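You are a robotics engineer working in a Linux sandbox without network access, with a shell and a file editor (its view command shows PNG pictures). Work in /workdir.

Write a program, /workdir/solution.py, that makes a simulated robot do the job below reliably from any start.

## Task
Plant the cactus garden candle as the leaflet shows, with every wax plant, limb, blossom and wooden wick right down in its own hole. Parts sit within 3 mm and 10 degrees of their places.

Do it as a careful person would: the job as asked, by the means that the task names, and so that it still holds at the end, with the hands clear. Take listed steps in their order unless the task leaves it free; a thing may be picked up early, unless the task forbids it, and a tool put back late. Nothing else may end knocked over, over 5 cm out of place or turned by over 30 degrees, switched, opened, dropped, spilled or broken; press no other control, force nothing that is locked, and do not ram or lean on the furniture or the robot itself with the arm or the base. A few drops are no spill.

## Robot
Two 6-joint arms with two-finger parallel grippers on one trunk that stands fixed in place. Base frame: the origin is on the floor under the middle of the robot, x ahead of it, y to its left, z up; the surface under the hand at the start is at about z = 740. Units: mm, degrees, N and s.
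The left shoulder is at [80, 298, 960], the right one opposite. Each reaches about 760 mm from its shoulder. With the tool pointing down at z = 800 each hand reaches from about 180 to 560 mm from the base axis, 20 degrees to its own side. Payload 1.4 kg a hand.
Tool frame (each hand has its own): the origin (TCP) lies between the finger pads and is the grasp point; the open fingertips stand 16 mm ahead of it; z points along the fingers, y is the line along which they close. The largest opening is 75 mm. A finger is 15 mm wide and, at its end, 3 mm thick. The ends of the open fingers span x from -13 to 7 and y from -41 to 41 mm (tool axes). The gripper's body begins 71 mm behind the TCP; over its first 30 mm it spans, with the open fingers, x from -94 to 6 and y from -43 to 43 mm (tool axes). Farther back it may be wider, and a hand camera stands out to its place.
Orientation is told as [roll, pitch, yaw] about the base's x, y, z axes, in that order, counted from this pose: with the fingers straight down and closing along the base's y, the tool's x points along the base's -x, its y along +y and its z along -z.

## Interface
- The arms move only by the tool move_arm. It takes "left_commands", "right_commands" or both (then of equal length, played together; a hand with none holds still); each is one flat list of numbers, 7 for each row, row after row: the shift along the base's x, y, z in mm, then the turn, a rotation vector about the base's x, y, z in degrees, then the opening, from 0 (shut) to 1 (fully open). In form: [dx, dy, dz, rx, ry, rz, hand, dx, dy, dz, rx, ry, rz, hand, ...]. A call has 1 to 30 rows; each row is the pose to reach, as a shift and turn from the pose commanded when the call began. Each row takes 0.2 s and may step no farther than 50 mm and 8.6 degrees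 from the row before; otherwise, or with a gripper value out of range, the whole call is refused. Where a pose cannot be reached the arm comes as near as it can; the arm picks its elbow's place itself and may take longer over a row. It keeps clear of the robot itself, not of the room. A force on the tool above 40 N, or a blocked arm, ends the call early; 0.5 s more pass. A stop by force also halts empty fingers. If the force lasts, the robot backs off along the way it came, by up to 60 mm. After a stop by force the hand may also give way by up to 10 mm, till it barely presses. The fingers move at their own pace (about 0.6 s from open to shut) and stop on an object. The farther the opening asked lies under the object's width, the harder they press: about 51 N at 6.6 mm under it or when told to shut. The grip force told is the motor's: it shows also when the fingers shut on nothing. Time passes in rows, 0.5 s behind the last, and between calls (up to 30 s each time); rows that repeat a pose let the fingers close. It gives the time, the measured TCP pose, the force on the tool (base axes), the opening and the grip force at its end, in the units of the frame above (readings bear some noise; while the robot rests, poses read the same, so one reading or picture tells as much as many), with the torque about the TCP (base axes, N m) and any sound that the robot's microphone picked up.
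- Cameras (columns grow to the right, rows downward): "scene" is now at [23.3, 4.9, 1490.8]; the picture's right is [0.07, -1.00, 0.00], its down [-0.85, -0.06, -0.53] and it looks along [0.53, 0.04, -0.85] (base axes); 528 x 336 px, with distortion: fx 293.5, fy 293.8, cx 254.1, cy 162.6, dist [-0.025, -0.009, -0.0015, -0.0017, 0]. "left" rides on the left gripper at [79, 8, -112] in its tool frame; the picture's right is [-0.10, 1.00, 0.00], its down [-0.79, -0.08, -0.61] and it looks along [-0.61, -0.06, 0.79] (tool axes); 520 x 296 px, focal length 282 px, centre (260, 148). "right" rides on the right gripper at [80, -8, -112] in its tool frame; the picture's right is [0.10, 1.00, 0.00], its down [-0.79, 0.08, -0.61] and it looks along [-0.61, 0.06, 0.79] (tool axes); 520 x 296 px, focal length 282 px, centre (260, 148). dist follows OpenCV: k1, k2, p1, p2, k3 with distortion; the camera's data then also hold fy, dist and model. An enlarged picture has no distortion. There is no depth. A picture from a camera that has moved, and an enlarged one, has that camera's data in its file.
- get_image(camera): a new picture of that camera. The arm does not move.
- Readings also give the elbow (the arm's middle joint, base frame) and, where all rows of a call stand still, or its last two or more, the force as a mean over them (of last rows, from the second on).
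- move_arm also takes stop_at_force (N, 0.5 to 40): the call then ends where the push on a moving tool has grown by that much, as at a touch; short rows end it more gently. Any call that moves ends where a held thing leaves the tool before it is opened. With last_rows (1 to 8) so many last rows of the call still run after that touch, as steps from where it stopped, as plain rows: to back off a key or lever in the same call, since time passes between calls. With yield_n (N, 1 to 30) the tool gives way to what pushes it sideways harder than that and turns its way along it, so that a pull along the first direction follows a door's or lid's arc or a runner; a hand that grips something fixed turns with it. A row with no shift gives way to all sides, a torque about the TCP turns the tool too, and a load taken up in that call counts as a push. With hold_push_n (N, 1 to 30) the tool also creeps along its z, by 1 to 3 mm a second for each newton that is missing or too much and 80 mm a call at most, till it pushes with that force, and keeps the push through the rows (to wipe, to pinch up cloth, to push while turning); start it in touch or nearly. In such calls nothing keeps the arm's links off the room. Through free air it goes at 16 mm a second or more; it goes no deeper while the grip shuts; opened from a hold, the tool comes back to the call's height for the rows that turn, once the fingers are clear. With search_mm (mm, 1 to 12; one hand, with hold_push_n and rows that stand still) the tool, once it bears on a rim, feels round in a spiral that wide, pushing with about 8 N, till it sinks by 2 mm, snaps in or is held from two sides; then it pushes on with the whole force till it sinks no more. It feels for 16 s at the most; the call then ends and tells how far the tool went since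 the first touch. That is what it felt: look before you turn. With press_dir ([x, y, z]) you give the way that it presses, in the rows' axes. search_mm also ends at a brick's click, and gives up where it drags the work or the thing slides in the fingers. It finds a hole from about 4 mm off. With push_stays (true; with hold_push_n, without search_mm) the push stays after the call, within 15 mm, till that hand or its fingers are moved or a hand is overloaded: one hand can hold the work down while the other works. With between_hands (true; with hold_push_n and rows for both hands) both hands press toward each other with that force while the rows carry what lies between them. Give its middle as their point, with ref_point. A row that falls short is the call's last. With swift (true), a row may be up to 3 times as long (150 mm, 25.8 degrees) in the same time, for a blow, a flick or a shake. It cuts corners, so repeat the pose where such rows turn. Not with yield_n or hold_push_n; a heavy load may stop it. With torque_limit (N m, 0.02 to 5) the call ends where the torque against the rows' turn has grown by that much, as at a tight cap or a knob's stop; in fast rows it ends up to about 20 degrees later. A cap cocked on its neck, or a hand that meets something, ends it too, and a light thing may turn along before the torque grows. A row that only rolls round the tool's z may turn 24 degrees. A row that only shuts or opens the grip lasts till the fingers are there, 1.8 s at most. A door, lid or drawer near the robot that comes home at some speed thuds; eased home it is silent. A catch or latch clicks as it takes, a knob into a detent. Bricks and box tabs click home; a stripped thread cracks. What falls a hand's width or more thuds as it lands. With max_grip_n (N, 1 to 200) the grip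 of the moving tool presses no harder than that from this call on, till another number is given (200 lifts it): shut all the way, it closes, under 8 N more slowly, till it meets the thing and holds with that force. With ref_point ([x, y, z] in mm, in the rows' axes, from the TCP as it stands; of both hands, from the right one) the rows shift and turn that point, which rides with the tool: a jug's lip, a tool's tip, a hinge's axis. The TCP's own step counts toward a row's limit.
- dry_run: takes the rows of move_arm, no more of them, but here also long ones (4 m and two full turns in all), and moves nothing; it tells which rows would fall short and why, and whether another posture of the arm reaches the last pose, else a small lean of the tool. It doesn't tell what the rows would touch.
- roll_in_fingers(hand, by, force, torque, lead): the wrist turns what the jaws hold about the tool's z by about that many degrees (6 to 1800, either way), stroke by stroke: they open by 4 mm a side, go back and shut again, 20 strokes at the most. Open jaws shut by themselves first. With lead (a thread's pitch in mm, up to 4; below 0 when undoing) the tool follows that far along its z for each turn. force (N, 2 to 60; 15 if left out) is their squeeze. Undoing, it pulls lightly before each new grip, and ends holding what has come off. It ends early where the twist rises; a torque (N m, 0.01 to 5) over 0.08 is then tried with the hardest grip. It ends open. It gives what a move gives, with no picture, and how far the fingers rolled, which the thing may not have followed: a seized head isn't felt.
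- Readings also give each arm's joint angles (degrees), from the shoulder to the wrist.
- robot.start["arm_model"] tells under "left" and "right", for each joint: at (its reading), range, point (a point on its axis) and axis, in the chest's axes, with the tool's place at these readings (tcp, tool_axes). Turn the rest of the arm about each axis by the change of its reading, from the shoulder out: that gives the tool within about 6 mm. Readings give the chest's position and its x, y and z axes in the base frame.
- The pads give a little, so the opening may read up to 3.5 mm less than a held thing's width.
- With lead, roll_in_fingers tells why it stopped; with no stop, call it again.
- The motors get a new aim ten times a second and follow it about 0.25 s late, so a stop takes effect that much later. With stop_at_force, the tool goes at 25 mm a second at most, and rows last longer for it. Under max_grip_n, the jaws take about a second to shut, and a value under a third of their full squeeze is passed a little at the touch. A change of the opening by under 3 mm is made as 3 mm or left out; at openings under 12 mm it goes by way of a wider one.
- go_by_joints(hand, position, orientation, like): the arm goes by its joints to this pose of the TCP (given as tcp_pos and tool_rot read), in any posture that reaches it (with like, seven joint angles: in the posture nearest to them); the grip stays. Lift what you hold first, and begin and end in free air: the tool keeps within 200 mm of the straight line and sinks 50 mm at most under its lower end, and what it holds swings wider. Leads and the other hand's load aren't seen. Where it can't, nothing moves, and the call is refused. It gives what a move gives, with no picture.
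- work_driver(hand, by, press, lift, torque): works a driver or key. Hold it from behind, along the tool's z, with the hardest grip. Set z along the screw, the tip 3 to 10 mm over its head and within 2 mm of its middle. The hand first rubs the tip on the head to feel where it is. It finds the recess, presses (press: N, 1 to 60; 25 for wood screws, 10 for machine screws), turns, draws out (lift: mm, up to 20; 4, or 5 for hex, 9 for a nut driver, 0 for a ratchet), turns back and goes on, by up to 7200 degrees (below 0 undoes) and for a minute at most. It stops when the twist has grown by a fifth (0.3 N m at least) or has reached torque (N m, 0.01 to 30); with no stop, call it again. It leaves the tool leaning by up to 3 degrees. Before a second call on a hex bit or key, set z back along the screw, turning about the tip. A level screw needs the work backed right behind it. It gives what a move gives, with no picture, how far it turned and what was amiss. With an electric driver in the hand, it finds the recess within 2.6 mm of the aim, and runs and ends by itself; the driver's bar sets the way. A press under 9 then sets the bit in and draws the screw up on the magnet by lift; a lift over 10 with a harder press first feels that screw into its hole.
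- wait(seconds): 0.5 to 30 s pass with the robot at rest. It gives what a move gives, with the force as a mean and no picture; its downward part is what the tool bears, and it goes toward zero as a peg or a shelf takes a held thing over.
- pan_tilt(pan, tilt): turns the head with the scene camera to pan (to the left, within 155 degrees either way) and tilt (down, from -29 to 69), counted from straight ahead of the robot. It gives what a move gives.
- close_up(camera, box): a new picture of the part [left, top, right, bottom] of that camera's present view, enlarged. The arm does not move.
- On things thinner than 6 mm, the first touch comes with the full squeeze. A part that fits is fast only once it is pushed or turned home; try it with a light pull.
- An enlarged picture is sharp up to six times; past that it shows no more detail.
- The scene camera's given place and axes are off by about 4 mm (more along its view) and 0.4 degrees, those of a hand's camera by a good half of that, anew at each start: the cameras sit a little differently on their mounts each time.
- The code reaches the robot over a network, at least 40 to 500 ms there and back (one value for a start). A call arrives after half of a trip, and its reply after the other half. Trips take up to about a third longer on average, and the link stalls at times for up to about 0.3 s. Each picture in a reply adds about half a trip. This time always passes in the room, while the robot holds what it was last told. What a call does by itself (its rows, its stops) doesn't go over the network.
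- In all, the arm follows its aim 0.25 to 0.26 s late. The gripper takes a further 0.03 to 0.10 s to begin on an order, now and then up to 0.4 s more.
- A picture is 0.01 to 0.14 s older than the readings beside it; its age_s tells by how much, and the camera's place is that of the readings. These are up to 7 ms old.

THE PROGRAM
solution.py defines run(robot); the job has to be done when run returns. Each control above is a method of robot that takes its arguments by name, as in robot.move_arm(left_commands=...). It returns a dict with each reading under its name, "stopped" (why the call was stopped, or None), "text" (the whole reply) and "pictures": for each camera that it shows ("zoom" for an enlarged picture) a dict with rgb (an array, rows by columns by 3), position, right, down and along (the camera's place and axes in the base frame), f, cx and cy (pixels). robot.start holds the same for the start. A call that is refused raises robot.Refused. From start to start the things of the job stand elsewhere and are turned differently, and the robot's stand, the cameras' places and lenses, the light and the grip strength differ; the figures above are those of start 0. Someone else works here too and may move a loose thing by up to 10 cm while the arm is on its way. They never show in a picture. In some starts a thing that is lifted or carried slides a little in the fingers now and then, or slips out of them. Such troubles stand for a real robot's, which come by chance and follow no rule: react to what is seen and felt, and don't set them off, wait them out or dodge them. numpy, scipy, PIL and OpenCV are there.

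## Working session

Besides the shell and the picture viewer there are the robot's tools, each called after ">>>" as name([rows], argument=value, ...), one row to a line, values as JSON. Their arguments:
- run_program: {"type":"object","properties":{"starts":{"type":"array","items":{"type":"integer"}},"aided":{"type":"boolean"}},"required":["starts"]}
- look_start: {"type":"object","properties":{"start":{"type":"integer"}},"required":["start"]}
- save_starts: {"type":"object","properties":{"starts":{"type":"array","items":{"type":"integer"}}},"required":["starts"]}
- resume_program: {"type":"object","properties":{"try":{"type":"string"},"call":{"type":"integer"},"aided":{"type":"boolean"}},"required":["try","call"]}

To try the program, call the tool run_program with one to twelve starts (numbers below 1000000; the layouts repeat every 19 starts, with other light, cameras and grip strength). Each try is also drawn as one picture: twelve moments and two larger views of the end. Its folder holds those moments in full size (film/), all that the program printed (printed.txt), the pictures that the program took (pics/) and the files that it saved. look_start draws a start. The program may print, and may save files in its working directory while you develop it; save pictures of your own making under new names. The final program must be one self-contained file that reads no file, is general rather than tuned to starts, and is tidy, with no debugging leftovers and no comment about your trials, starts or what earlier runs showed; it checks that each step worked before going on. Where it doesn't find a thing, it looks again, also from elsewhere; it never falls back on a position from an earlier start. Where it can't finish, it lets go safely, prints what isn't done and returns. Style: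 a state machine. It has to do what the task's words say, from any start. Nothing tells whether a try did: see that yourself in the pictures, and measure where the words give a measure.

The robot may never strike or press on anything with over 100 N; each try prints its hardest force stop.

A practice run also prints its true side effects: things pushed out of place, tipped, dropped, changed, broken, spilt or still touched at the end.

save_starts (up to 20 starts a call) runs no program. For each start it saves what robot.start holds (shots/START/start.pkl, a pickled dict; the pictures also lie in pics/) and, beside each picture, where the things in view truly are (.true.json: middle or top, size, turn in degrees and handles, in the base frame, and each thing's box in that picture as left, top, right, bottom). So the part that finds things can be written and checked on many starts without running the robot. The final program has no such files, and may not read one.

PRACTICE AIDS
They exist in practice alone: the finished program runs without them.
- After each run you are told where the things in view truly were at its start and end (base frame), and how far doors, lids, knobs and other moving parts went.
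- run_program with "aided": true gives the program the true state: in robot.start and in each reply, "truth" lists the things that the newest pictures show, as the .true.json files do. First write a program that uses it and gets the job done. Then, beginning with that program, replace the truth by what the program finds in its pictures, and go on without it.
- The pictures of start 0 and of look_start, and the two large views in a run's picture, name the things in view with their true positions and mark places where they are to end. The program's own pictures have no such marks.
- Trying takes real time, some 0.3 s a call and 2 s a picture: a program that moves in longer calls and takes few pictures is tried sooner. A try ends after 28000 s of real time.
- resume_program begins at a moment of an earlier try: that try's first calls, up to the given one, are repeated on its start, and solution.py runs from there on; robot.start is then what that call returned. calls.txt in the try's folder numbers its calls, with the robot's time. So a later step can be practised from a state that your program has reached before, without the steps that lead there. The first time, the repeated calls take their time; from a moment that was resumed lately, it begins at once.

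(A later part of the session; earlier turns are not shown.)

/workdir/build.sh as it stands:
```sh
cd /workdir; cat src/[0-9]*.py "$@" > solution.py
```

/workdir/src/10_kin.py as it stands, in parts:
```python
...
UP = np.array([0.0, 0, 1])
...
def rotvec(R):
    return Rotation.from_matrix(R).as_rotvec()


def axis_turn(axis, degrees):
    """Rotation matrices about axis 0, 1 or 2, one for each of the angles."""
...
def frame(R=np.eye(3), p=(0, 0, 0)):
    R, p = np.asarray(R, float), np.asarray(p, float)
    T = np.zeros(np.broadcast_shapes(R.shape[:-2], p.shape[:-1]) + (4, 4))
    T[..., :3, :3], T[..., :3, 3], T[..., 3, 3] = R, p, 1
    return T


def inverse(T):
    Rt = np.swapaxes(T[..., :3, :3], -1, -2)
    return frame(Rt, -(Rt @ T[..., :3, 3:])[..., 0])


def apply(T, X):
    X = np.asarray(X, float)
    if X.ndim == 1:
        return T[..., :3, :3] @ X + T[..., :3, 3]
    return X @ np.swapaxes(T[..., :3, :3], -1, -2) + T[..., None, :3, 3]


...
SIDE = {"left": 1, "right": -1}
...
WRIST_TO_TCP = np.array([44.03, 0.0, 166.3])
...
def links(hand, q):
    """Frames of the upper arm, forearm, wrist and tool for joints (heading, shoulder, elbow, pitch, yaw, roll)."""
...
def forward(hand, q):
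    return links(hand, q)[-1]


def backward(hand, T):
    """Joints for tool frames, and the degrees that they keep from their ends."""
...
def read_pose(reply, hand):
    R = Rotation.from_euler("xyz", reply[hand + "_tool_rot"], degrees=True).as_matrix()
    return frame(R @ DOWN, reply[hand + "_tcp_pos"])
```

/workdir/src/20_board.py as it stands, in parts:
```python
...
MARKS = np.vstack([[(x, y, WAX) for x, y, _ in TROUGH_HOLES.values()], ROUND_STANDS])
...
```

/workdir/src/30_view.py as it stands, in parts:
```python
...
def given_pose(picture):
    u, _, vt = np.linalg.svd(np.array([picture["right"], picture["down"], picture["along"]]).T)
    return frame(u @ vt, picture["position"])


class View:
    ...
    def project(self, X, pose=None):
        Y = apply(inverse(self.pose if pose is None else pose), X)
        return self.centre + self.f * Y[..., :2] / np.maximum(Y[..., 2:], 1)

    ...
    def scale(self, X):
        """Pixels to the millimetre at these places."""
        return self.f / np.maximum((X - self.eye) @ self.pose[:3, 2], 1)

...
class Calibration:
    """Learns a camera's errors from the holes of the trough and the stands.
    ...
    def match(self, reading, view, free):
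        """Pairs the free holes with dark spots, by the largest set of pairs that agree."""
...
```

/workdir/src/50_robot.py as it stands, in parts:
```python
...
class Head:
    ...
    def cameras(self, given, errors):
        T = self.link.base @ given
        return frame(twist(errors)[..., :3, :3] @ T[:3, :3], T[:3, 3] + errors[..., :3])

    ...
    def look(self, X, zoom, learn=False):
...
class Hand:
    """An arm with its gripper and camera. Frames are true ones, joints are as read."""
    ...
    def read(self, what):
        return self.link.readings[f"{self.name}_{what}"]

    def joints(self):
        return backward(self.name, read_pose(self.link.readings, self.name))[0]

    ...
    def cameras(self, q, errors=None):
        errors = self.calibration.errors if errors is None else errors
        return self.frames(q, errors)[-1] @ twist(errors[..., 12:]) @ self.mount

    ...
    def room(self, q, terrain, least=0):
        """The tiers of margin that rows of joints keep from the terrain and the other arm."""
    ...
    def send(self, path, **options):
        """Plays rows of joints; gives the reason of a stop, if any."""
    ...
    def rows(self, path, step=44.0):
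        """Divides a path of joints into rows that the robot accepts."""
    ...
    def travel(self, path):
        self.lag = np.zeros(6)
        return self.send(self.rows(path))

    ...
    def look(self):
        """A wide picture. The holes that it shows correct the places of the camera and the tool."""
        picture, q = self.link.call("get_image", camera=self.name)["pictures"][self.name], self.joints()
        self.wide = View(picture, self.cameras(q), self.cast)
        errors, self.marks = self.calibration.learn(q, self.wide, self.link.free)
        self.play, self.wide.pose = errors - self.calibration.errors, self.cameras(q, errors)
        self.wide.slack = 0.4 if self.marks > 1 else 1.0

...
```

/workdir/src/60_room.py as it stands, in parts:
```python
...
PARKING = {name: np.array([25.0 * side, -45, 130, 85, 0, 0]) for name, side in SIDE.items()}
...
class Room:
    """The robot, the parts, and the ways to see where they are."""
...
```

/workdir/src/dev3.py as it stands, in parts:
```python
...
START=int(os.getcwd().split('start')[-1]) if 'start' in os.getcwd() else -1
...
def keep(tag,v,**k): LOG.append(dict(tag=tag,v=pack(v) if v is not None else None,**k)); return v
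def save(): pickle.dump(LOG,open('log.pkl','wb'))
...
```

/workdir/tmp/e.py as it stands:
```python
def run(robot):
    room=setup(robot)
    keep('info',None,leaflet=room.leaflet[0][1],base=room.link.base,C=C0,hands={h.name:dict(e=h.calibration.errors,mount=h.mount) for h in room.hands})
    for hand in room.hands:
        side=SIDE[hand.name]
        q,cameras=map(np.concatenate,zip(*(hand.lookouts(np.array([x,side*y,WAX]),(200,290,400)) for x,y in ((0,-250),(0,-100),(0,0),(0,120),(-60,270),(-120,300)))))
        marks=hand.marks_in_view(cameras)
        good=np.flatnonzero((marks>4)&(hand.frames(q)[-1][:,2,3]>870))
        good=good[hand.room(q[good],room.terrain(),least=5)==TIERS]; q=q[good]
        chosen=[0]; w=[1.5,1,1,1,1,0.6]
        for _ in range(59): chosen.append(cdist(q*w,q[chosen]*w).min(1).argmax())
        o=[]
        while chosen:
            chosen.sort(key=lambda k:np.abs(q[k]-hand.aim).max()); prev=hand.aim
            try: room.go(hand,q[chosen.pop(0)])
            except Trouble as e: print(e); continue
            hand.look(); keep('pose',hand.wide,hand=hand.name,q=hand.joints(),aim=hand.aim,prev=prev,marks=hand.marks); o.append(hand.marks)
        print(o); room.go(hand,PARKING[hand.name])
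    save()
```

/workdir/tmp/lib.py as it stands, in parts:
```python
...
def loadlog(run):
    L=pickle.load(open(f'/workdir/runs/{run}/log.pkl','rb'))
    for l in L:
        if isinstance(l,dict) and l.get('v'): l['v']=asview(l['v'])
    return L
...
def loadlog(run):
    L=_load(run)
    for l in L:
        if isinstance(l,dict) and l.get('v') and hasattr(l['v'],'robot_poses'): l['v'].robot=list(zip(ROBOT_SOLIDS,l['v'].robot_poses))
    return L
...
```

>>> run_program(starts=[10,15,9])

```text
start 10: the program ran to its end; ended at 459 s after 301 calls; force stops 0; side effects: none; picture: runs/018_start10/film.png
truly, at the start (base frame, mm): large barrel cactus middle [653.0, 180.0, 777.0], turned -90.0 degrees; tall cactus trunk middle [698.0, 252.0, 762.0], turned -52.0 degrees; small barrel cactus middle [662.0, 387.0, 758.0], turned 106.0 degrees; large cactus pad middle [653.0, -220.0, 785.0], turned 0.0 degrees; cactus arm middle [560.0, -409.0, 757.0], turned 180.0 degrees; cactus arm middle [513.0, -118.0, 769.0], turned 5.0 degrees; small cactus pad middle [558.0, 175.0, 774.0], turned -90.0 degrees; small cactus pad middle [558.0, 250.0, 774.0], turned -90.0 degrees; pink blossom middle [512.0, 323.0, 760.0], turned 10.0 degrees; yellow blossom middle [518.0, -256.0, 760.0], turned 58.0 degrees; orange blossom middle [558.0, -295.0, 765.0], turned -90.0 degrees; purple rosette middle [384.0, -182.0, 754.0], turned -155.0 degrees; green rosette middle [429.0, 216.0, 762.0], turned -56.0 degrees; red rosette middle [439.0, -33.0, 763.0], turned -4.0 degrees; blue rosette middle [589.0, 331.0, 762.0], turned -81.0 degrees; white rosette middle [400.0, -273.0, 762.0], turned 19.0 degrees
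truly, at the end (base frame, mm): large barrel cactus middle [653.0, 180.0, 777.0], turned -90.0 degrees; tall cactus trunk middle [698.0, 252.0, 762.0], turned -52.0 degrees; small barrel cactus middle [662.0, 387.0, 758.0], turned 106.0 degrees; large cactus pad middle [653.0, -220.0, 785.0], turned 0.0 degrees; cactus arm middle [560.0, -409.0, 757.0], turned 180.0 degrees; cactus arm middle [513.0, -118.0, 769.0], turned 5.0 degrees; small cactus pad middle [558.0, 175.0, 774.0], turned -90.0 degrees; small cactus pad middle [558.0, 250.0, 774.0], turned -90.0 degrees; pink blossom middle [512.0, 323.0, 760.0], turned 10.0 degrees; yellow blossom middle [518.0, -256.0, 760.0], turned 58.0 degrees; orange blossom middle [558.0, -295.0, 765.0], turned -90.0 degrees; purple rosette middle [384.0, -182.0, 754.0], turned -155.0 degrees; green rosette middle [429.0, 216.0, 762.0], turned -56.0 degrees; red rosette middle [439.0, -33.0, 763.0], turned -4.0 degrees; blue rosette middle [589.0, 331.0, 762.0], turned -81.0 degrees; white rosette middle [400.0, -273.0, 762.0], turned 19.0 degrees
left 10 [ 0.08  0.14 -0.07  3.7   0.21  0.65  6.72 -0.82 -2.26  0.43 -0.09  0.02 -0.19  0.05 -0.02 -0.03 -0.24 -0.03] fingers [-1.14 -0.01  0.81] 0.62 0.00
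right 8 [ 0.71  1.08  0.22  3.68 -1.11 -1.79 11.21  0.55 -2.48  0.03 -0.97  0.18 -0.46  0.32  0.16  0.06 -0.02 -0.26] fingers [-0.58 -0.03 -0.74] 0.63 0.00
head [ 2.57 -1.91 -6.33  0.08 -0.09  0.07] leaflet [163.68 -47.62] cpu 1.6
[7, 5, 6, 8, 9, 4, 12, 13, 10, 9, 6, 9, 3, 4, 8, 6, 2, 5, 9, 7, 12, 12, 10, 4, 6, 8, 9, 11, 0, 8, 8, 6, 4, 13, 5, 8, 6, 5, 11, 7, 5, 11, 7, 9, 9, 3, 6, 7, 9, 11, 6, 12, 14, 5, 6, 3, 4, 6, 6, 4]
[5, 4, 4, 12, 8, 7, 4, 0, 5, 4, 3, 7, 7, 10, 4, 7, 3, 12, 6, 3, 10, 6, 11, 8, 8, 17, 14, 0, 0, 5, 8, 4, 9, 11, 12, 9, 5, 2, 2, 6, 5, 5, 0, 0, 3, 7, 2, 11, 3, 10, 6, 9, 7, 8, 7, 4, 8, 6, 3, 3]

start 15: the program crashed; ended at 196 s after 180 calls; force stops 0; side effects: none; picture: runs/018_start15/film.png
truly, at the start (base frame, mm): large barrel cactus middle [753.0, 126.0, 763.0], turned 128.0 degrees; tall cactus trunk middle [392.0, 256.0, 765.0], turned -84.0 degrees; small barrel cactus middle [603.0, 230.0, 772.0], turned -90.0 degrees; large cactus pad middle [603.0, -320.0, 785.0], turned 0.0 degrees; cactus arm middle [476.0, -365.0, 769.0], turned 63.0 degrees; cactus arm middle [616.0, -516.0, 769.0], turned 29.0 degrees; small cactus pad middle [508.0, 75.0, 774.0], turned -90.0 degrees; small cactus pad middle [508.0, 150.0, 774.0], turned -90.0 degrees; pink blossom middle [556.0, 176.0, 760.0], turned -21.0 degrees; yellow blossom middle [456.0, -277.0, 760.0], turned 135.0 degrees; orange blossom middle [548.0, -387.0, 760.0], turned 111.0 degrees; purple rosette middle [673.0, -494.0, 754.0], turned 148.0 degrees; green rosette middle [555.0, 286.0, 753.0], turned -16.0 degrees; red rosette middle [466.0, 173.0, 763.0], turned -161.0 degrees; blue rosette middle [337.0, 46.0, 753.0], turned 15.0 degrees; white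 rosette middle [378.0, -381.0, 762.0], turned 174.0 degrees
truly, at the end (base frame, mm): large barrel cactus middle [753.0, 126.0, 763.0], turned 128.0 degrees; tall cactus trunk middle [392.0, 256.0, 765.0], turned -84.0 degrees; small barrel cactus middle [603.0, 230.0, 772.0], turned -90.0 degrees; large cactus pad middle [603.0, -320.0, 785.0], turned 0.0 degrees; cactus arm middle [476.0, -365.0, 769.0], turned 63.0 degrees; cactus arm middle [616.0, -516.0, 769.0], turned 29.0 degrees; small cactus pad middle [508.0, 75.0, 774.0], turned -90.0 degrees; small cactus pad middle [508.0, 150.0, 774.0], turned -90.0 degrees; pink blossom middle [556.0, 176.0, 760.0], turned -21.0 degrees; yellow blossom middle [456.0, -277.0, 760.0], turned 135.0 degrees; orange blossom middle [548.0, -387.0, 760.0], turned 111.0 degrees; purple rosette middle [673.0, -494.0, 754.0], turned 148.0 degrees; green rosette middle [555.0, 286.0, 753.0], turned -16.0 degrees; red rosette middle [466.0, 173.0, 763.0], turned -161.0 degrees; blue rosette middle [337.0, 46.0, 753.0], turned 15.0 degrees; white rosette middle [378.0, -381.0, 762.0], turned 174.0 degrees
left 9 [-0.16 -0.07  0.63  1.36  0.55  0.5   7.59  3.96  1.53  0.41 -0.09 -0.04 -0.23  0.09 -0.04  0.02 -0.26 -0.06] fingers [ 1.53 -1.87 -5.73] 0.64 0.00
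right 10 [-0.34  0.02  0.88 -0.51  1.71 -0.57  1.52  3.23  2.5  -0.27 -0.25 -0.09  0.02 -0.03 -0.05 -0.06 -0.07  0.01] fingers [1.07 0.06 0.77] 0.62 0.00
head [ 1.84  2.87 -1.04 -0.14  0.09 -0.14] leaflet [134.05  20.58] cpu 1.7
[3, 7, 2, 12, 11, 10, 10, 3, 2, 8, 5, 0, 6, 5, 14, 10, 10, 2, 4, 3, 6, 4, 4, 3, 10, 9, 10, 6, 12, 11, 6, 11, 11, 10, 0, 11, 9, 7, 6, 7, 6, 9, 2, 3, 0, 3, 4, 3, 2, 2, 7, 3, 2, 2, 2, 2, 2, 2, 2, 2]
Traceback (most recent call last):
  File "solution.py", line 1443, in run
    print(o); room.go(hand,PARKING[hand.name])
              ~~~~~~~^^^^^^^^^^^^^^^^^^^^^^^^^
  File "solution.py", line 1292, in go
    raise Trouble(f"the {hand.name} arm was stopped: {stopped}")
<run_path>.Trouble: the left arm was stopped: stopped in row 7 (left hand): the arm was blocked; the commanded pose is now the measured one

start 9: the program ran to its end; ended at 414 s after 302 calls; force stops 0; side effects: none; picture: runs/018_start9/film.png
truly, at the start (base frame, mm): large barrel cactus middle [553.0, 180.0, 777.0], turned -90.0 degrees; tall cactus trunk middle [471.0, 376.0, 762.0], turned -56.0 degrees; small barrel cactus middle [589.0, 263.0, 767.0], turned 167.0 degrees; large cactus pad middle [553.0, -220.0, 785.0], turned 0.0 degrees; cactus arm middle [557.0, -250.0, 769.0], turned 167.0 degrees; cactus arm middle [338.0, -392.0, 769.0], turned -11.0 degrees; small cactus pad middle [458.0, 175.0, 774.0], turned -90.0 degrees; small cactus pad middle [458.0, 250.0, 774.0], turned -90.0 degrees; pink blossom middle [411.0, 339.0, 760.0], turned -137.0 degrees; yellow blossom middle [498.0, -195.0, 760.0], turned 97.0 degrees; orange blossom middle [505.0, -289.0, 760.0], turned -120.0 degrees; purple rosette middle [404.0, -264.0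, 763.0], turned -72.0 degrees; green rosette middle [301.0, 10.0, 762.0], turned 122.0 degrees; red rosette middle [315.0, 148.0, 763.0], turned -92.0 degrees; blue rosette middle [339.0, 64.0, 762.0], turned -47.0 degrees; white rosette middle [401.0, -208.0, 762.0], turned -94.0 degrees
truly, at the end (base frame, mm): large barrel cactus middle [553.0, 180.0, 777.0], turned -90.0 degrees; tall cactus trunk middle [471.0, 376.0, 762.0], turned -56.0 degrees; small barrel cactus middle [589.0, 263.0, 767.0], turned 167.0 degrees; large cactus pad middle [553.0, -220.0, 785.0], turned 0.0 degrees; cactus arm middle [557.0, -250.0, 769.0], turned 167.0 degrees; cactus arm middle [338.0, -392.0, 769.0], turned -11.0 degrees; small cactus pad middle [458.0, 175.0, 774.0], turned -90.0 degrees; small cactus pad middle [458.0, 250.0, 774.0], turned -90.0 degrees; pink blossom middle [411.0, 339.0, 760.0], turned -137.0 degrees; yellow blossom middle [498.0, -195.0, 760.0], turned 97.0 degrees; orange blossom middle [505.0, -289.0, 760.0], turned -120.0 degrees; purple rosette middle [404.0, -264.0, 763.0], turned -72.0 degrees; green rosette middle [301.0, 10.0, 762.0], turned 122.0 degrees; red rosette middle [315.0, 148.0, 763.0], turned -92.0 degrees; blue rosette middle [339.0, 64.0, 762.0], turned -47.0 degrees; white rosette middle [401.0, -208.0, 762.0], turned -94.0 degrees
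left 10 [ 0.83  0.9   0.56  3.37  0.46  0.28  9.61 -6.13 -0.36  0.17 -1.12  0.21 -0.29  0.01 -0.17  0.03 -0.17 -0.01] fingers [ 1.51  2.38 -2.05] 0.62 0.00
right 10 [ 0.88  1.18  0.76 -1.12  0.09 -0.86  3.68 -6.22  3.62 -0.14 -1.25  0.22 -0.76 -0.11 -0.13  0.07 -0.03  0.07] fingers [ 3.53 -0.97 -1.55] 0.62 0.00
head [-2.05 -6.8   4.44  0.41  0.08  0.22] leaflet [136.    65.87] cpu 1.7
[14, 10, 8, 9, 12, 12, 5, 6, 6, 13, 5, 6, 11, 13, 11, 10, 10, 6, 6, 9, 12, 0, 0, 4, 8, 5, 12, 10, 9, 11, 8, 3, 5, 10, 7, 12, 11, 12, 14, 13, 12, 11, 15, 15, 10, 13, 15, 12, 10, 9, 13, 11, 10, 11, 9, 8, 13, 13, 13, 5]
[8, 6, 5, 8, 8, 8, 8, 6, 3, 7, 11, 9, 11, 2, 8, 9, 12, 7, 11, 8, 12, 6, 10, 7, 11, 5, 10, 10, 10, 9, 11, 7, 11, 10, 12, 12, 3, 6, 3, 11, 13, 10, 9, 10, 4, 5, 4, 10, 9, 12, 5, 5, 5, 3, 2, 4, 0, 2, 2, 0]
```

```bash
cd /workdir && cat > tmp/o2.py <<'E'
exec(open('tmp/lib.py').read())
L=loadlog('018_start9')
E
ls runs/018_start15 runs/018_start15/film; tail -22 runs/018_start15/calls.txt | cut -c1-330
```

```text
runs/018_start15:
calls.txt
film
film.png
pics
printed.txt
solution.py

runs/018_start15/film:
00_0s.png
01_17s.png
02_31s.png
03_48s.png
04_64s.png
05_75s.png
06_94s.png
07_105s.png
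08_124s.png
09_147s.png
10_165s.png
11_196s.png
159 177.4 s get_image
160 179.0 s move_arm
161 179.2 s get_image
162 180.6 s move_arm
163 180.8 s get_image
164 183.2 s move_arm
165 183.4 s get_image
166 184.5 s move_arm
167 184.7 s get_image
168 186.9 s move_arm
169 187.1 s get_image
170 188.1 s move_arm
171 188.3 s get_image
172 189.3 s move_arm
173 189.5 s get_image
174 190.5 s move_arm
175 190.7 s get_image
176 191.8 s move_arm
177 191.9 s get_image
178 193.0 s move_arm
179 193.3 s get_image
180 195.5 s move_arm
```

View /workdir/runs/018_start15/film.png

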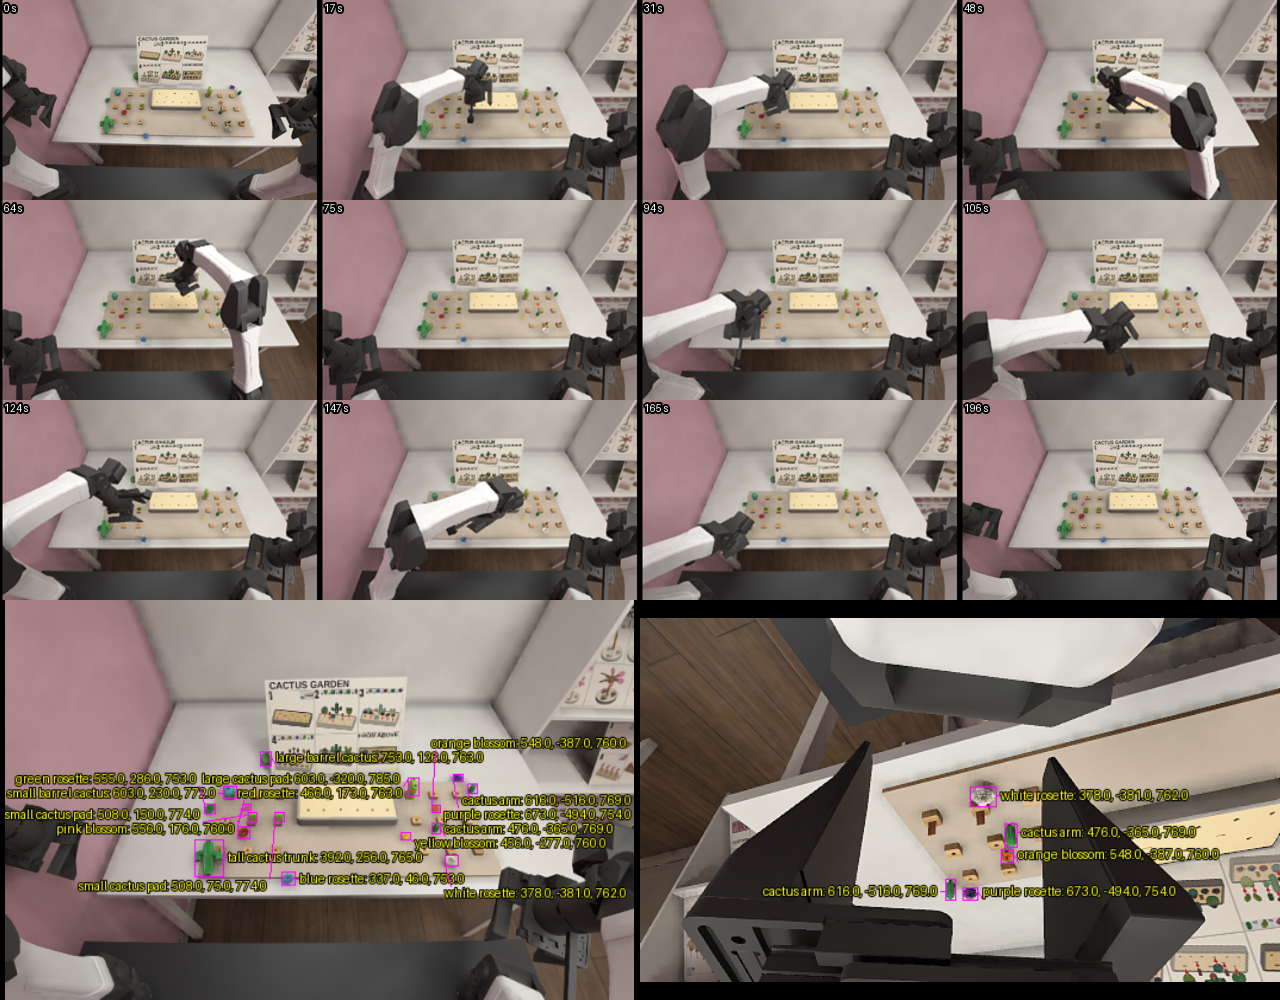

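```bash
cd /workdir && python3 - <<'E'
s=open('tmp/e.py').read()
s=s.replace("            hand.look(); keep(","            if np.abs(hand.joints()-hand.aim).max()>2.5: print('OFF',hand.aim,hand.joints(),hand.read('joint angles'),hand.read('elbow'),room.link.readings['text'][:260]); save(); return\n            hand.look(); keep(")
open('tmp/e.py','w').write(s)
E
sh build.sh src/dev3.py tmp/e.py
cat > tmp/ba5.py <<'E'
exec(open('tmp/lib.py').read())
from scipy.optimize import least_squares
MASS=[(0,(0,0,130),1.0),(1,(130,0,0),0.9),(2,(40,0,20),0.5),(3,(-35,0,-120),0.75)]
def torques(name,q):
    F=links(name,q); t=np.zeros(6); Rz=axis_turn(2,q[0]); 
    ax=[UP,Rz[:,1],Rz[:,1],Rz[:,1],F[2][:3,2],F[3][:3,2]]; pt=[F[0][:3,3],F[0][:3,3],F[1][:3,3],F[2][:3,3],apply(F[2],[74.,0,0]),apply(F[3],-WRIST_TO_TCP)]
    for j,first in zip(range(6),(0,0,1,2,3,3)):
        for k,c,m in MASS:
            if k>=first: t[j]+=np.cross(apply(F[k],np.array(c,float))-pt[j],[0,0,-9.81*m])@ax[j]/1000
    return t
def data(run,name):
    L=loadlog(run); info=L[0]; base=info['base']; root=frame(p=[60,300*SIDE[name],960]); D=[]
    h=Hand.__new__(Hand); h.name=name; h.root=root; h.link=type('L',(),{})(); h.link.base=base; h.mount=info['hands'][name]['mount']
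    c=h.calibration=Calibration(h.cameras,[.1]*18,[0.4,0.5,0.5,1,1,1]+[0]*12); c.errors=info['hands'][name]['e']
    for l in L:
        if l['tag']=='pose' and l['hand']==name:
            v=l['v']; v.pose=h.cameras(l['q']); X,uv=c.match(l['q'],v,np.ones(len(MARKS),bool))
            if len(X)>=4: D.append(dict(q=l['q'],v=v,X=X,uv=uv,t=torques(name,l['q']),d=np.sign(l['aim']-l['prev']),lag=l['aim']-l['q']))
    return h,D
def solve(h,D,feat,sp,show=False):
    Fs=[feat(d) for d in D]; n=Fs[0].shape[1]; spread=np.r_[[2,2,2,2.5,2.5,3,8,8,4,0.7,1.2,1]+[0.3]*6,np.zeros(n)+sp]
    def res(x):
        o=[]
        for d,F in zip(D,Fs):
            e=x[:18].copy(); e[:6]+=F@x[18:]; T=h.cameras(d['q'],e)
            o.append((d['v'].project(d['X'],T)-d['uv'])/d['v'].scale(d['X'])[:,None])
        return o
    r=least_squares(lambda x:np.r_[np.concatenate([o.ravel()/np.sqrt(len(o))/0.4 for o in res(x)]),x/spread],np.r_[h.calibration.errors,np.zeros(n)],loss='soft_l1',f_scale=1)
    E=np.array([np.linalg.norm(np.median(o,0)) for o in res(r.x)])
    if show:
        for k in np.argsort(-E)[:6]: print('     ',E[k].round(1),D[k]['q'].round(),D[k]['t'],D[k]['lag'],len(D[k]['X']))
    return np.percentile(E,[50,80,95,100]),r.x
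if __name__=='__main__':
  for run in sys.argv[1:]:
    for name in SIDE:
        h,D=data(run,name); print(run,name,len(D))
        for tag,feat,sp in (('const',lambda d:np.zeros((6,1)),1),('torque',lambda d:np.diag(d['t'])[:,1:],1),('sign',lambda d:np.diag(np.tanh(d['t']/0.05))[:,1:],1),('gain',lambda d:np.diag(d['q']/57),1),('dir',lambda d:np.diag(d['d']),1),
            ('sincos',lambda d:np.c_[np.diag(np.sin(np.radians(d['q']))),np.diag(np.cos(np.radians(d['q'])))],1)):
            E,x=solve(h,D,feat,sp,tag=='const'); print('  ',tag,E,x[18:])
E
python3 tmp/ba5.py 018_start10 018_start9
```

```text
018_start10 left 56
      6.2 [-24.  33.  53.  71.   8.  56.] [ 0.    8.22  4.52  0.48 -0.09 -0.03] [-0.11 -0.24  0.81 -0.5   0.36 -0.05] 12
      5.6 [ -5.  61.  29.  74. -30.  26.] [ 0.   10.46  4.45  0.32  0.14  0.02] [ 0.23  0.74 -0.6   0.12 -0.34  0.1 ] 11
      3.8 [-35.  56.  40.  47.  -6.   7.] [ 0.   10.56  4.87  0.66  0.02  0.  ] [-0.09  0.52 -0.58  0.54  0.25  0.25] 9
      3.4 [-45.  60.  31.  57. -16. -55.] [ 0.   10.7   4.75  0.62  0.12  0.04] [-0.3  -1.14  1.71 -0.75  0.05 -0.  ] 6
      3.2 [-50.   1. 129.  33.  52.   5.] [ 0.    4.19  4.11  0.31 -0.26 -0.05] [ 0.15 -0.07  0.05 -0.27  0.15  0.52] 9
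      2.9 [-15.  10. 112.  25.  15. -27.] [ 0.    5.83  4.64  0.62 -0.05  0.  ] [ 0.06  0.22  0.49  0.03 -0.14  0.19] 6
   const [1.24 1.92 3.5  6.17] [0.]
   torque [1.19 2.   3.1  6.21] [0.05 0.06 0.57 1.91 1.37]
   sign [1.17 1.97 3.38 5.94] [ 0.03 -0.05  0.38  0.19  0.28]
   gain [1.23 2.08 3.44 6.25] [-0.04 -0.02 -0.21 -0.3  -0.37 -0.08]
   dir [1.02 2.21 3.24 5.76] [-0.07  0.01  0.    0.02 -0.06 -0.06]
   sincos [1.21 2.13 3.21 5.63] [ 0.02  0.17 -0.08 -0.12 -0.49 -0.07 -0.06 -0.2   0.14  0.56 -0.    0.01]
018_start10 right 46
      38.1 [42. 40. 61. 56.  6. -4.] [ 0.    9.11  4.69  0.45 -0.03 -0.  ] [  7.28  18.52 -31.22  11.39 -10.69  24.14] 10
      3.0 [ 50.   2. 140.  44. -54.   6.] [ 0.    3.51  3.25 -0.07  0.27  0.05] [ 11.26  20.4  -17.39  16.96  -4.65  39.5 ] 4
      2.7 [-22.  -9. 144.  -5.  48.  34.] [ 0.    3.29  4.39  0.75 -0.18 -0.05] [ 20.47  -4.69   6.8   -5.86 -22.28  29.  ] 4
      2.7 [ 54.  29.  81.  29. -16.  16.] [0.   8.22 4.95 0.73 0.06 0.  ] [  6.04  18.39 -27.61  12.93 -11.39  23.42] 5
      2.7 [ -8.  24.  67.  76.  16. -97.] [ 0.    7.25  4.48  0.33 -0.03  0.02] [ 16.65   6.45 -10.14  -7.78  -7.29  -1.  ] 8
      2.4 [ 18.   4.  99.  59. -25.  58.] [ 0.    5.12  4.63  0.39  0.09 -0.  ] [ 14.    12.24 -12.22  15.1   -5.81  36.16] 6
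   const [ 1.35  2.16  2.72 38.08] [0.]
   torque [ 1.01  1.91  2.48 38.75] [0.06 0.15 0.35 1.66 0.31]
   sign [ 1.22  1.79  2.63 38.45] [0.14 0.09 0.21 0.22 0.11]
   gain [ 1.15  1.85  2.82 38.27] [ 0.19 -0.12 -0.44 -0.29 -0.41  0.07]
   dir [ 1.22  1.91  2.57 38.37] [-0.09 -0.02  0.01  0.01 -0.02 -0.11]
   sincos [ 1.07  1.85  2.44 38.05] [ 0.27 -0.11  0.25 -0.3  -0.48  0.1   0.09 -0.22  0.42  0.16  0.1  -0.  ]
018_start9 left 57
      5.5 [ 32. -73. 150.  53. -21.  99.] [ 0.   -1.84  4.7   0.89  0.04 -0.05] [-26.61  -3.59  -2.68   8.66  17.4  -15.57] 5
      5.4 [-49. -56. 145.  67.  42.  19.] [ 0.   -1.15  4.53  0.43 -0.22 -0.05] [-16.22   6.13  -2.26   6.29  -0.9  -16.23] 7
      4.9 [-55.  53.  27.  81.  -9. -40.] [0.   9.76 4.29 0.39 0.09 0.02] [  0.3  -18.01  47.55 -45.4   -3.18 -22.91] 11
      4.7 [-19. -45. 133.  58.  22.  48.] [ 0.   -0.09  4.71  0.62 -0.14 -0.04] [-10.78   0.84  -1.43   6.55  -0.97  -8.19] 10
      2.9 [-19.   3. 107.  43. -29. -63.] [0.   5.08 4.75 0.53 0.19 0.04] [-23.64  15.11  -1.52 -18.64  41.83 -41.75] 12
      2.7 [ 40. -32. 139.  54. -37.  25.] [0.   0.95 4.61 0.37 0.17 0.03] [ 2.83 -1.05  3.39 -2.67 -3.31  1.86] 10
   const [1.24 2.05 4.75 5.5 ] [0.]
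   torque [0.94 1.73 4.61 5.54] [0.08 0.15 0.6  1.64 0.09]
   sign [1.08 2.06 3.81 5.74] [0.21 0.03 0.09 0.1  0.16]
   gain [1.09 1.83 3.57 5.18] [ 0.01  0.05 -0.4  -0.71 -0.39  0.06]
   dir [1.25 2.01 4.78 5.35] [-0.03 -0.01  0.01 -0.04 -0.04 -0.03]
   sincos [1.07 1.69 3.12 5.38] [ 0.07  0.35 -0.21 -0.12 -0.37  0.1   0.04  0.6   0.32  0.84 -0.02  0.12]
018_start9 right 50
      4.9 [ 14. -61. 153.  49. -24. -72.] [ 0.   -1.16  4.85  0.7   0.15  0.05] [17.43 -3.53 -5.33 15.5  -5.62 31.38] 9
      2.4 [ 59.  25. 103.  57. -54.  -1.] [ 0.    6.68  3.81 -0.05  0.28  0.05] [ 6.14 -3.48  0.07  4.72  1.88 20.57] 11
      2.0 [ -7. -58. 152.  44.   4. -44.] [ 0.   -0.89  4.94  0.77  0.02  0.03] [ 0.12 -0.41  0.54 -0.28  0.1  -0.01] 6
      1.9 [  39.   40.   58.   50.    4. -110.] [0.   9.3  4.89 0.67 0.03 0.03] [  2.42   3.65 -12.9    9.95   6.34  14.98] 12
      1.9 [ 41.  18.  88.  67. -19.  -9.] [0.   6.54 4.4  0.16 0.12 0.02] [ 0.26 -0.21 -0.15  0.26 -0.31  0.11] 12
      1.7 [38. 25. 90. 29. 15.  8.] [ 0.    7.73  4.81  0.66 -0.08 -0.02] [  3.94  -6.58  11.53 -10.61  -1.83  20.21] 6
   const [0.82 1.53 1.94 4.87] [0.]
   torque [0.75 1.18 1.94 3.82] [0.06 0.01 0.55 1.38 0.74]
   sign [0.78 1.32 1.92 2.23] [0.23 0.03 0.1  0.07 0.21]
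   gain [0.82 1.41 1.82 2.94] [ 0.04  0.21 -0.11 -0.38 -0.33 -0.01]
   dir [0.73 1.32 2.16 4.48] [-0.07 -0.05 -0.04 -0.   -0.03 -0.04]
   sincos [0.85 1.29 1.68 3.31] [ 0.08  0.39  0.05 -0.13 -0.3  -0.03  0.    0.03  0.    0.39  0.31 -0.09]
```

>>> run_program(starts=[15])

```text
start 15: the program ran to its end; ended at 130 s after 112 calls; force stops 0; side effects: none; picture: runs/019_start15/film.png
truly, at the start (base frame, mm): large barrel cactus middle [753.0, 126.0, 763.0], turned 128.0 degrees; tall cactus trunk middle [392.0, 256.0, 765.0], turned -84.0 degrees; small barrel cactus middle [603.0, 230.0, 772.0], turned -90.0 degrees; large cactus pad middle [603.0, -320.0, 785.0], turned 0.0 degrees; cactus arm middle [476.0, -365.0, 769.0], turned 63.0 degrees; cactus arm middle [616.0, -516.0, 769.0], turned 29.0 degrees; small cactus pad middle [508.0, 75.0, 774.0], turned -90.0 degrees; small cactus pad middle [508.0, 150.0, 774.0], turned -90.0 degrees; pink blossom middle [556.0, 176.0, 760.0], turned -21.0 degrees; yellow blossom middle [456.0, -277.0, 760.0], turned 135.0 degrees; orange blossom middle [548.0, -387.0, 760.0], turned 111.0 degrees; purple rosette middle [673.0, -494.0, 754.0], turned 148.0 degrees; green rosette middle [555.0, 286.0, 753.0], turned -16.0 degrees; red rosette middle [466.0, 173.0, 763.0], turned -161.0 degrees; blue rosette middle [337.0, 46.0, 753.0], turned 15.0 degrees; white rosette middle [378.0, -381.0, 762.0], turned 174.0 degrees
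truly, at the end (base frame, mm): large barrel cactus middle [753.0, 126.0, 763.0], turned 128.0 degrees; tall cactus trunk middle [392.0, 256.0, 765.0], turned -84.0 degrees; small barrel cactus middle [603.0, 230.0, 772.0], turned -90.0 degrees; large cactus pad middle [603.0, -320.0, 785.0], turned 0.0 degrees; cactus arm middle [476.0, -365.0, 769.0], turned 63.0 degrees; cactus arm middle [616.0, -516.0, 769.0], turned 29.0 degrees; small cactus pad middle [508.0, 75.0, 774.0], turned -90.0 degrees; small cactus pad middle [508.0, 150.0, 774.0], turned -90.0 degrees; pink blossom middle [556.0, 176.0, 760.0], turned -21.0 degrees; yellow blossom middle [456.0, -277.0, 760.0], turned 135.0 degrees; orange blossom middle [548.0, -387.0, 760.0], turned 111.0 degrees; purple rosette middle [673.0, -494.0, 754.0], turned 148.0 degrees; green rosette middle [555.0, 286.0, 753.0], turned -16.0 degrees; red rosette middle [466.0, 173.0, 763.0], turned -161.0 degrees; blue rosette middle [337.0, 46.0, 753.0], turned 15.0 degrees; white rosette middle [378.0, -381.0, 762.0], turned 174.0 degrees
left 9 [-0.25 -0.1   0.58  1.39  0.77  0.41  7.83  4.47  1.37  0.3   0.02 -0.06 -0.12  0.03  0.08  0.05 -0.29 -0.02] fingers [ 1.61 -1.9  -5.68] 0.64 0.00
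right 10 [-0.33 -0.13  1.05 -0.66  1.7  -0.63  1.62  3.28  3.12 -0.22 -0.18 -0.08 -0.   -0.1   0.01 -0.1  -0.06  0.07] fingers [1.05 0.02 0.7 ] 0.62 0.00
head [ 1.65  2.58 -1.14 -0.12  0.07 -0.14] leaflet [134.    20.52] cpu 2.0
OFF [-15.46 -60.11 151.29  43.85  -0.44  38.82] [ 17.5  -28.3  148.7   29.98 -39.38  -4.98] [-17.5, -28.3, 0.0, 148.7, 30.0, 50.7, 5.0] [-40.1, 268.1, 1192.2] t: 129.5
left_tcp_pos: [280.8, 255.9, 924.6]
left_tool_rot: [-41.4, -26.4, 21.8]
left_wrist_force: [0.0, 1.6, -0.4]
left_torque: [0.0, 0.02, -0.02]
left_finger_gap: 74.9
left_gripper_force: 0.0
left_joint angles: [-17.5, -28.3, 0.0, 148.7, 30.0, 50.7, 5.0]
lef
```

```bash
cd /workdir && python3 - <<'E'
exec(open('tmp/lib.py').read())
L=loadlog('019_start15'); print(L[-1]['q'],L[-1]['aim'])
for run in ('018_start9','018_start10'):
  L=loadlog(run)
  for name in SIDE:
    P=[l for l in L if l['tag']=='pose' and l['hand']==name]
    for k,l in enumerate(P):
        if np.abs(l['q']-l['aim']).max()>2.5: print(run,name,k,'prev',l['prev'].round(),'aim',l['aim'].round(),'got',l['q'].round(),forward(name,l['q'])[:3,3]); break
E
cat > tmp/e2.py <<'E'
def run(robot):
    room=Room(robot); h=room.hands[0]
    def tail(t): return ' | '.join(l for l in t.split('\n') if not l.startswith(('left_','right_','chest','head','t:')))
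    for q in ([25,-45,130,85,0,0],[30,-20,140,30,-45,-20],[-15.46,-60.11,151.29,43.85,-0.44,38.82]):
        q=np.array(q,float); path=h.rows([q]); origin=forward(h.name,h.aim); rows=[]
        for T in forward(h.name,np.array(path)): rows+=[*(T[:3,3]-origin[:3,3]),*np.degrees(rotvec(T[:3,:3]@origin[:3,:3].T)),1]
        r=robot.dry_run(left_commands=[float(v) for v in rows]); print('DRY',len(path),{k:v for k,v in r.items() if k!='pictures'})
        h.send(path); print(h.joints(),tail(room.link.readings['text']),room.link.readings['stopped'])
E
sh build.sh src/dev3.py tmp/e2.py
```

```text
[ 27.43 -18.32 147.97  25.75 -51.11 -18.51] [ 27.67 -18.11 147.87  25.7  -51.46 -19.02]
018_start9 left 1 prev [ 20. -24. 117.  70. -16.   8.] aim [ 42. -33. 142.  51. -40.  26.] got [ 40. -32. 139.  54. -37.  25.] [241.3 338.7 951.3]
018_start9 right 30 prev [ -8. -10. 135.  26.  12. -19.] aim [-33. -49. 150.  47.  30.   2.] got [-21. -32. 143.  38.  21.  -7.] [ 277.9 -325.3  931.4]
018_start10 right 1 prev [-26. -22. 125.  47.  21. -34.] aim [-14. -52. 151.  34.  10.  -8.] got [-17. -46. 146.  37.  13. -14.] [ 269.2 -336.4  953.9]
```

>>> run_program(starts=[15])

```text
start 15: the program ran to its end; ended at 7 s after 6 calls; force stops 0; side effects: none; picture: runs/020_start15/film.png
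truly, at the start (base frame, mm): large barrel cactus middle [753.0, 126.0, 763.0], turned 128.0 degrees; tall cactus trunk middle [392.0, 256.0, 765.0], turned -84.0 degrees; small barrel cactus middle [603.0, 230.0, 772.0], turned -90.0 degrees; large cactus pad middle [603.0, -320.0, 785.0], turned 0.0 degrees; cactus arm middle [476.0, -365.0, 769.0], turned 63.0 degrees; cactus arm middle [616.0, -516.0, 769.0], turned 29.0 degrees; small cactus pad middle [508.0, 75.0, 774.0], turned -90.0 degrees; small cactus pad middle [508.0, 150.0, 774.0], turned -90.0 degrees; pink blossom middle [556.0, 176.0, 760.0], turned -21.0 degrees; yellow blossom middle [456.0, -277.0, 760.0], turned 135.0 degrees; orange blossom middle [548.0, -387.0, 760.0], turned 111.0 degrees; purple rosette middle [673.0, -494.0, 754.0], turned 148.0 degrees; green rosette middle [555.0, 286.0, 753.0], turned -16.0 degrees; red rosette middle [466.0, 173.0, 763.0], turned -161.0 degrees; blue rosette middle [337.0, 46.0, 753.0], turned 15.0 degrees; white rosette middle [378.0, -381.0, 762.0], turned 174.0 degrees
truly, at the end (base frame, mm): large barrel cactus middle [753.0, 126.0, 763.0], turned 128.0 degrees; tall cactus trunk middle [392.0, 256.0, 765.0], turned -84.0 degrees; small barrel cactus middle [603.0, 230.0, 772.0], turned -90.0 degrees; large cactus pad middle [603.0, -320.0, 785.0], turned 0.0 degrees; cactus arm middle [476.0, -365.0, 769.0], turned 63.0 degrees; cactus arm middle [616.0, -516.0, 769.0], turned 29.0 degrees; small cactus pad middle [508.0, 75.0, 774.0], turned -90.0 degrees; small cactus pad middle [508.0, 150.0, 774.0], turned -90.0 degrees; pink blossom middle [556.0, 176.0, 760.0], turned -21.0 degrees; yellow blossom middle [456.0, -277.0, 760.0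], turned 135.0 degrees; orange blossom middle [548.0, -387.0, 760.0], turned 111.0 degrees; purple rosette middle [673.0, -494.0, 754.0], turned 148.0 degrees; green rosette middle [555.0, 286.0, 753.0], turned -16.0 degrees; red rosette middle [466.0, 173.0, 763.0], turned -161.0 degrees; blue rosette middle [337.0, 46.0, 753.0], turned 15.0 degrees; white rosette middle [378.0, -381.0, 762.0], turned 174.0 degrees
DRY 6 {'stopped': None, 'text': 'every row is in reach', 'every row is in reach': ''}
[ 23.76 -45.07 130.04  84.83   0.05  -0.83] left joints allow a turn about the tool's z of: [10.0, -10.0] None
DRY 8 {'stopped': None, 'text': 'every row is in reach', 'every row is in reach': ''}
[ 29.77 -20.07 139.62  30.5  -44.7  -19.62] left joints allow a turn about the tool's z of: [150.0, -100.0] None
DRY 15 {'stopped': None, 'text': "left hand would fall short: row 7, 8, 9, 10, 11, 12, 13, 14, 15 (row 7: the arm would meet the robot's body; short by 5.0 mm and 5.0 degrees; another posture of the arm reaches the last pose)", 'left hand would fall short': "row 7, 8, 9, 10, 11, 12, 13, 14, 15 (row 7: the arm would meet the robot's body; short by 5.0 mm and 5.0 degrees; another posture of the arm reaches the last pose)"}
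[ 11.78 -36.26 144.37  35.63 -27.1    3.54] left hand out of reach, approached as far as the arm can: row 7 (row 7: the arm would meet the robot's body; short by 6.0 mm and 6.0 degrees) | left joints allow a turn about the tool's z of: [120.0, -130.0] None
```

```bash
cd /workdir && cat > tmp/o3.py <<'E'
exec(open('tmp/ba5.py').read().split("if __name__")[0])
for run in ('018_start10','018_start9'):
    for name in SIDE:
        h,D=data(run,name)
        M=np.array([inverse(forward(name,d['q']))@d['v'].given for d in D]); m=np.median(M[:,:3,3],0)
        print(run,name,'given-vs-q',np.percentile(np.linalg.norm(M[:,:3,3]-m,axis=1),[50,90,100]))
        feat=lambda d:np.c_[np.diag(d['t'])[:,1:],np.diag(np.tanh(d['t']/0.05))[:,1:]]
        E,x=solve(h,D,feat,0.7); print(E,x[18:])
        # per view joint corrections
        out=[]
        for d in D:
            if len(d['X'])<8: continue
            e=x[:18].copy(); e[:6]+=feat(d)@x[18:]
            def res(y):
                T=h.cameras(d['q'],e+np.r_[y,np.zeros(12)]); return np.r_[((d['v'].project(d['X'],T)-d['uv'])/0.2).ravel(),y/0.5]
            r0=res(np.zeros(6))[:-6].reshape(-1,2)*0.2/d['v'].scale(d['X'])[:,None]
            r=least_squares(res,np.zeros(6),loss='soft_l1'); out.append((np.linalg.norm(np.median(r0,0)),r.x,np.sqrt((r.fun[:-6]**2).mean())*0.2,d))
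        for e,y,rms,d in sorted(out,key=lambda o:-o[0])[:5]: print('   %.1f'%e,y,'rms %.2f'%rms,d['q'].round(),d['t'][1:])
E
python3 tmp/o3.py
```

```text
018_start10 left given-vs-q [0.6  1.62 2.15]
[1.15 1.79 3.04 6.19] [ 0.04  0.01  0.54  0.99 -0.07  0.03 -0.01  0.29  0.17  0.17]
   6.2 [ 0.2  -0.17 -0.28 -0.23 -0.2   0.14] rms 0.14 [-24.  33.  53.  71.   8.  56.] [ 8.22  4.52  0.48 -0.09 -0.03]
   5.4 [-0.08 -0.24  0.72  0.28  0.18 -0.29] rms 0.28 [ -5.  61.  29.  74. -30.  26.] [10.46  4.45  0.32  0.14  0.02]
   3.3 [ 0.19 -0.07  0.42  0.03 -0.32 -0.07] rms 0.19 [-35.  56.  40.  47.  -6.   7.] [10.56  4.87  0.66  0.02  0.  ]
   2.3 [ 0.08 -0.07 -0.22  0.07 -0.42  0.23] rms 0.13 [-58.  58.  40.  52.  35.  30.] [10.54  4.76  0.54 -0.19 -0.04]
   2.2 [-0.04  0.11  0.02  0.03 -0.08  0.11] rms 0.10 [-15.  -0.  96.  65.  14.  36.] [ 4.57  4.59  0.39 -0.11 -0.03]
018_start10 right given-vs-q [0.45 0.95 2.33]
[ 1.14  1.68  2.4  38.9 ] [0.06 0.05 0.37 0.62 0.15 0.07 0.04 0.16 0.2  0.01]
   38.9 [ 0.23 -0.21 -2.83 -0.9   0.08 -0.  ] rms 0.11 [42. 40. 61. 56.  6. -4.] [ 9.11  4.69  0.45 -0.03 -0.  ]
   2.2 [-0.24  0.01 -0.14  0.09  0.04 -0.05] rms 0.26 [  1. -24. 124.  46.  -5.  14.] [ 2.1   4.86  0.62  0.01 -0.  ]
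   2.1 [ 0.02 -0.06 -0.    0.25  0.07  0.07] rms 0.58 [ -8.  24.  67.  76.  16. -97.] [ 7.25  4.48  0.33 -0.03  0.02]
   1.7 [ 0.25  0.01 -0.07  0.08 -0.1   0.16] rms 0.10 [17. 27. 71. 70. 15. -2.] [ 7.57  4.48  0.26 -0.08 -0.02]
   1.4 [ 0.1  -0.07 -0.01  0.12 -0.29  0.09] rms 0.08 [ -4.   3. 108.  50.   1. -34.] [4.91 4.6  0.39 0.03 0.01]
018_start9 left given-vs-q [0.76 1.35 2.21]
[0.96 1.78 3.69 5.76] [ 0.07  0.14  0.69  1.13  0.01  0.21 -0.04 -0.03  0.09  0.03]
   5.8 [-0.69  0.37  0.01  0.06  0.17 -0.01] rms 0.07 [-19. -45. 133.  58.  22.  48.] [-0.09  4.71  0.62 -0.14 -0.04]
   4.9 [-0.19 -0.1   0.42  0.24 -0.14 -0.03] rms 0.16 [-55.  53.  27.  81.  -9. -40.] [9.76 4.29 0.39 0.09 0.02]
   2.2 [-0.13 -0.17  0.1  -0.07 -0.1   0.1 ] rms 0.43 [-35.  43.  68.  22. -15.  97.] [ 9.76  5.06  0.86  0.02 -0.05]
   2.2 [-0.02  0.22  0.08 -0.05 -0.04 -0.  ] rms 0.11 [-19.   3. 107.  43. -29. -63.] [5.08 4.75 0.53 0.19 0.04]
   2.1 [-0.09  0.61 -0.37  0.18  0.07 -0.01] rms 0.11 [  7. -48. 135.  59.  -1.  -1.] [-0.37  4.69  0.62  0.01  0.  ]
018_start9 right given-vs-q [0.51 0.94 1.88]
[0.77 1.1  1.75 2.13] [0.05 0.01 0.6  1.12 0.06 0.23 0.02 0.02 0.05 0.08]
   2.1 [ 0.23  0.09 -0.03  0.06 -0.07  0.09] rms 0.11 [32. 25. 81. 63. 18. 24.] [ 7.37  4.48  0.24 -0.13 -0.02]
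   2.1 [ 0.3  -0.15  0.13  0.15 -0.09  0.1 ] rms 0.45 [ 41.  18.  88.  67. -19.  -9.] [6.54 4.4  0.16 0.12 0.02]
   1.7 [ 0.12  0.03  0.02 -0.04  0.12 -0.05] rms 0.13 [  39.   40.   58.   50.    4. -110.] [9.3  4.89 0.67 0.03 0.03]
   1.5 [ 0.08 -0.14  0.08 -0.13  0.05 -0.1 ] rms 0.11 [ 14. -61. 153.  49. -24. -72.] [-1.16  4.85  0.7   0.15  0.05]
   1.3 [ 0.    0.07  0.04  0.07 -0.24 -0.02] rms 0.41 [ 59.  25. 103.  57. -54.  -1.] [ 6.68  3.81 -0.05  0.28  0.05]
```

```bash
cd /workdir && cat > tmp/e2.py <<'E'
def run(robot):
    room=Room(robot); h=room.hands[0]; m0=h.mount.copy(); out=[]
    h.travel([PARKING['left']])
    for q in ([-24,33,53,71,8,56],[-5,61,29,74,-30,26],[-19,-25,123,58,22,48]):
        h.travel([np.array(q,float)]); print('move',room.link.readings['t'],h.joints())
        for k in range(4):
            r=robot.get_image(camera='left'); p=r['pictures']['left']
            if k==0: print([k for k in r if k!='pictures'],{k:v for k,v in p.items() if k!='rgb'})
            print('  ',r.get('t'),p.get('age_s'),backward('left',given_pose(p)@inverse(m0))[0])
        r=robot.wait(seconds=0.5); print('   wait',r['t'],backward('left',read_pose(r,'left'))[0])
    rng=np.random.default_rng(START); h.travel([PARKING['left']]); origin=forward('left',h.aim)
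    for k in range(150):
        goal=np.array([rng.uniform(-70,50),rng.uniform(-75,40),rng.uniform(115,172),rng.uniform(-60,85),rng.uniform(-75,75),rng.uniform(-115,115)])
        Q=np.linspace(h.aim,goal,31)[1:]; rows=[]
        for T in forward('left',Q): rows+=[*(T[:3,3]-origin[:3,3]),*np.degrees(rotvec(T[:3,:3]@origin[:3,:3].T)),1]
        try: out.append((Q,robot.dry_run(left_commands=[float(v) for v in rows])['text']))
        except robot.Refused as e: print(e)
    pickle.dump(out,open('dry.pkl','wb'))
E
sh build.sh src/dev3.py tmp/e2.py
```

```text
(no output)
```

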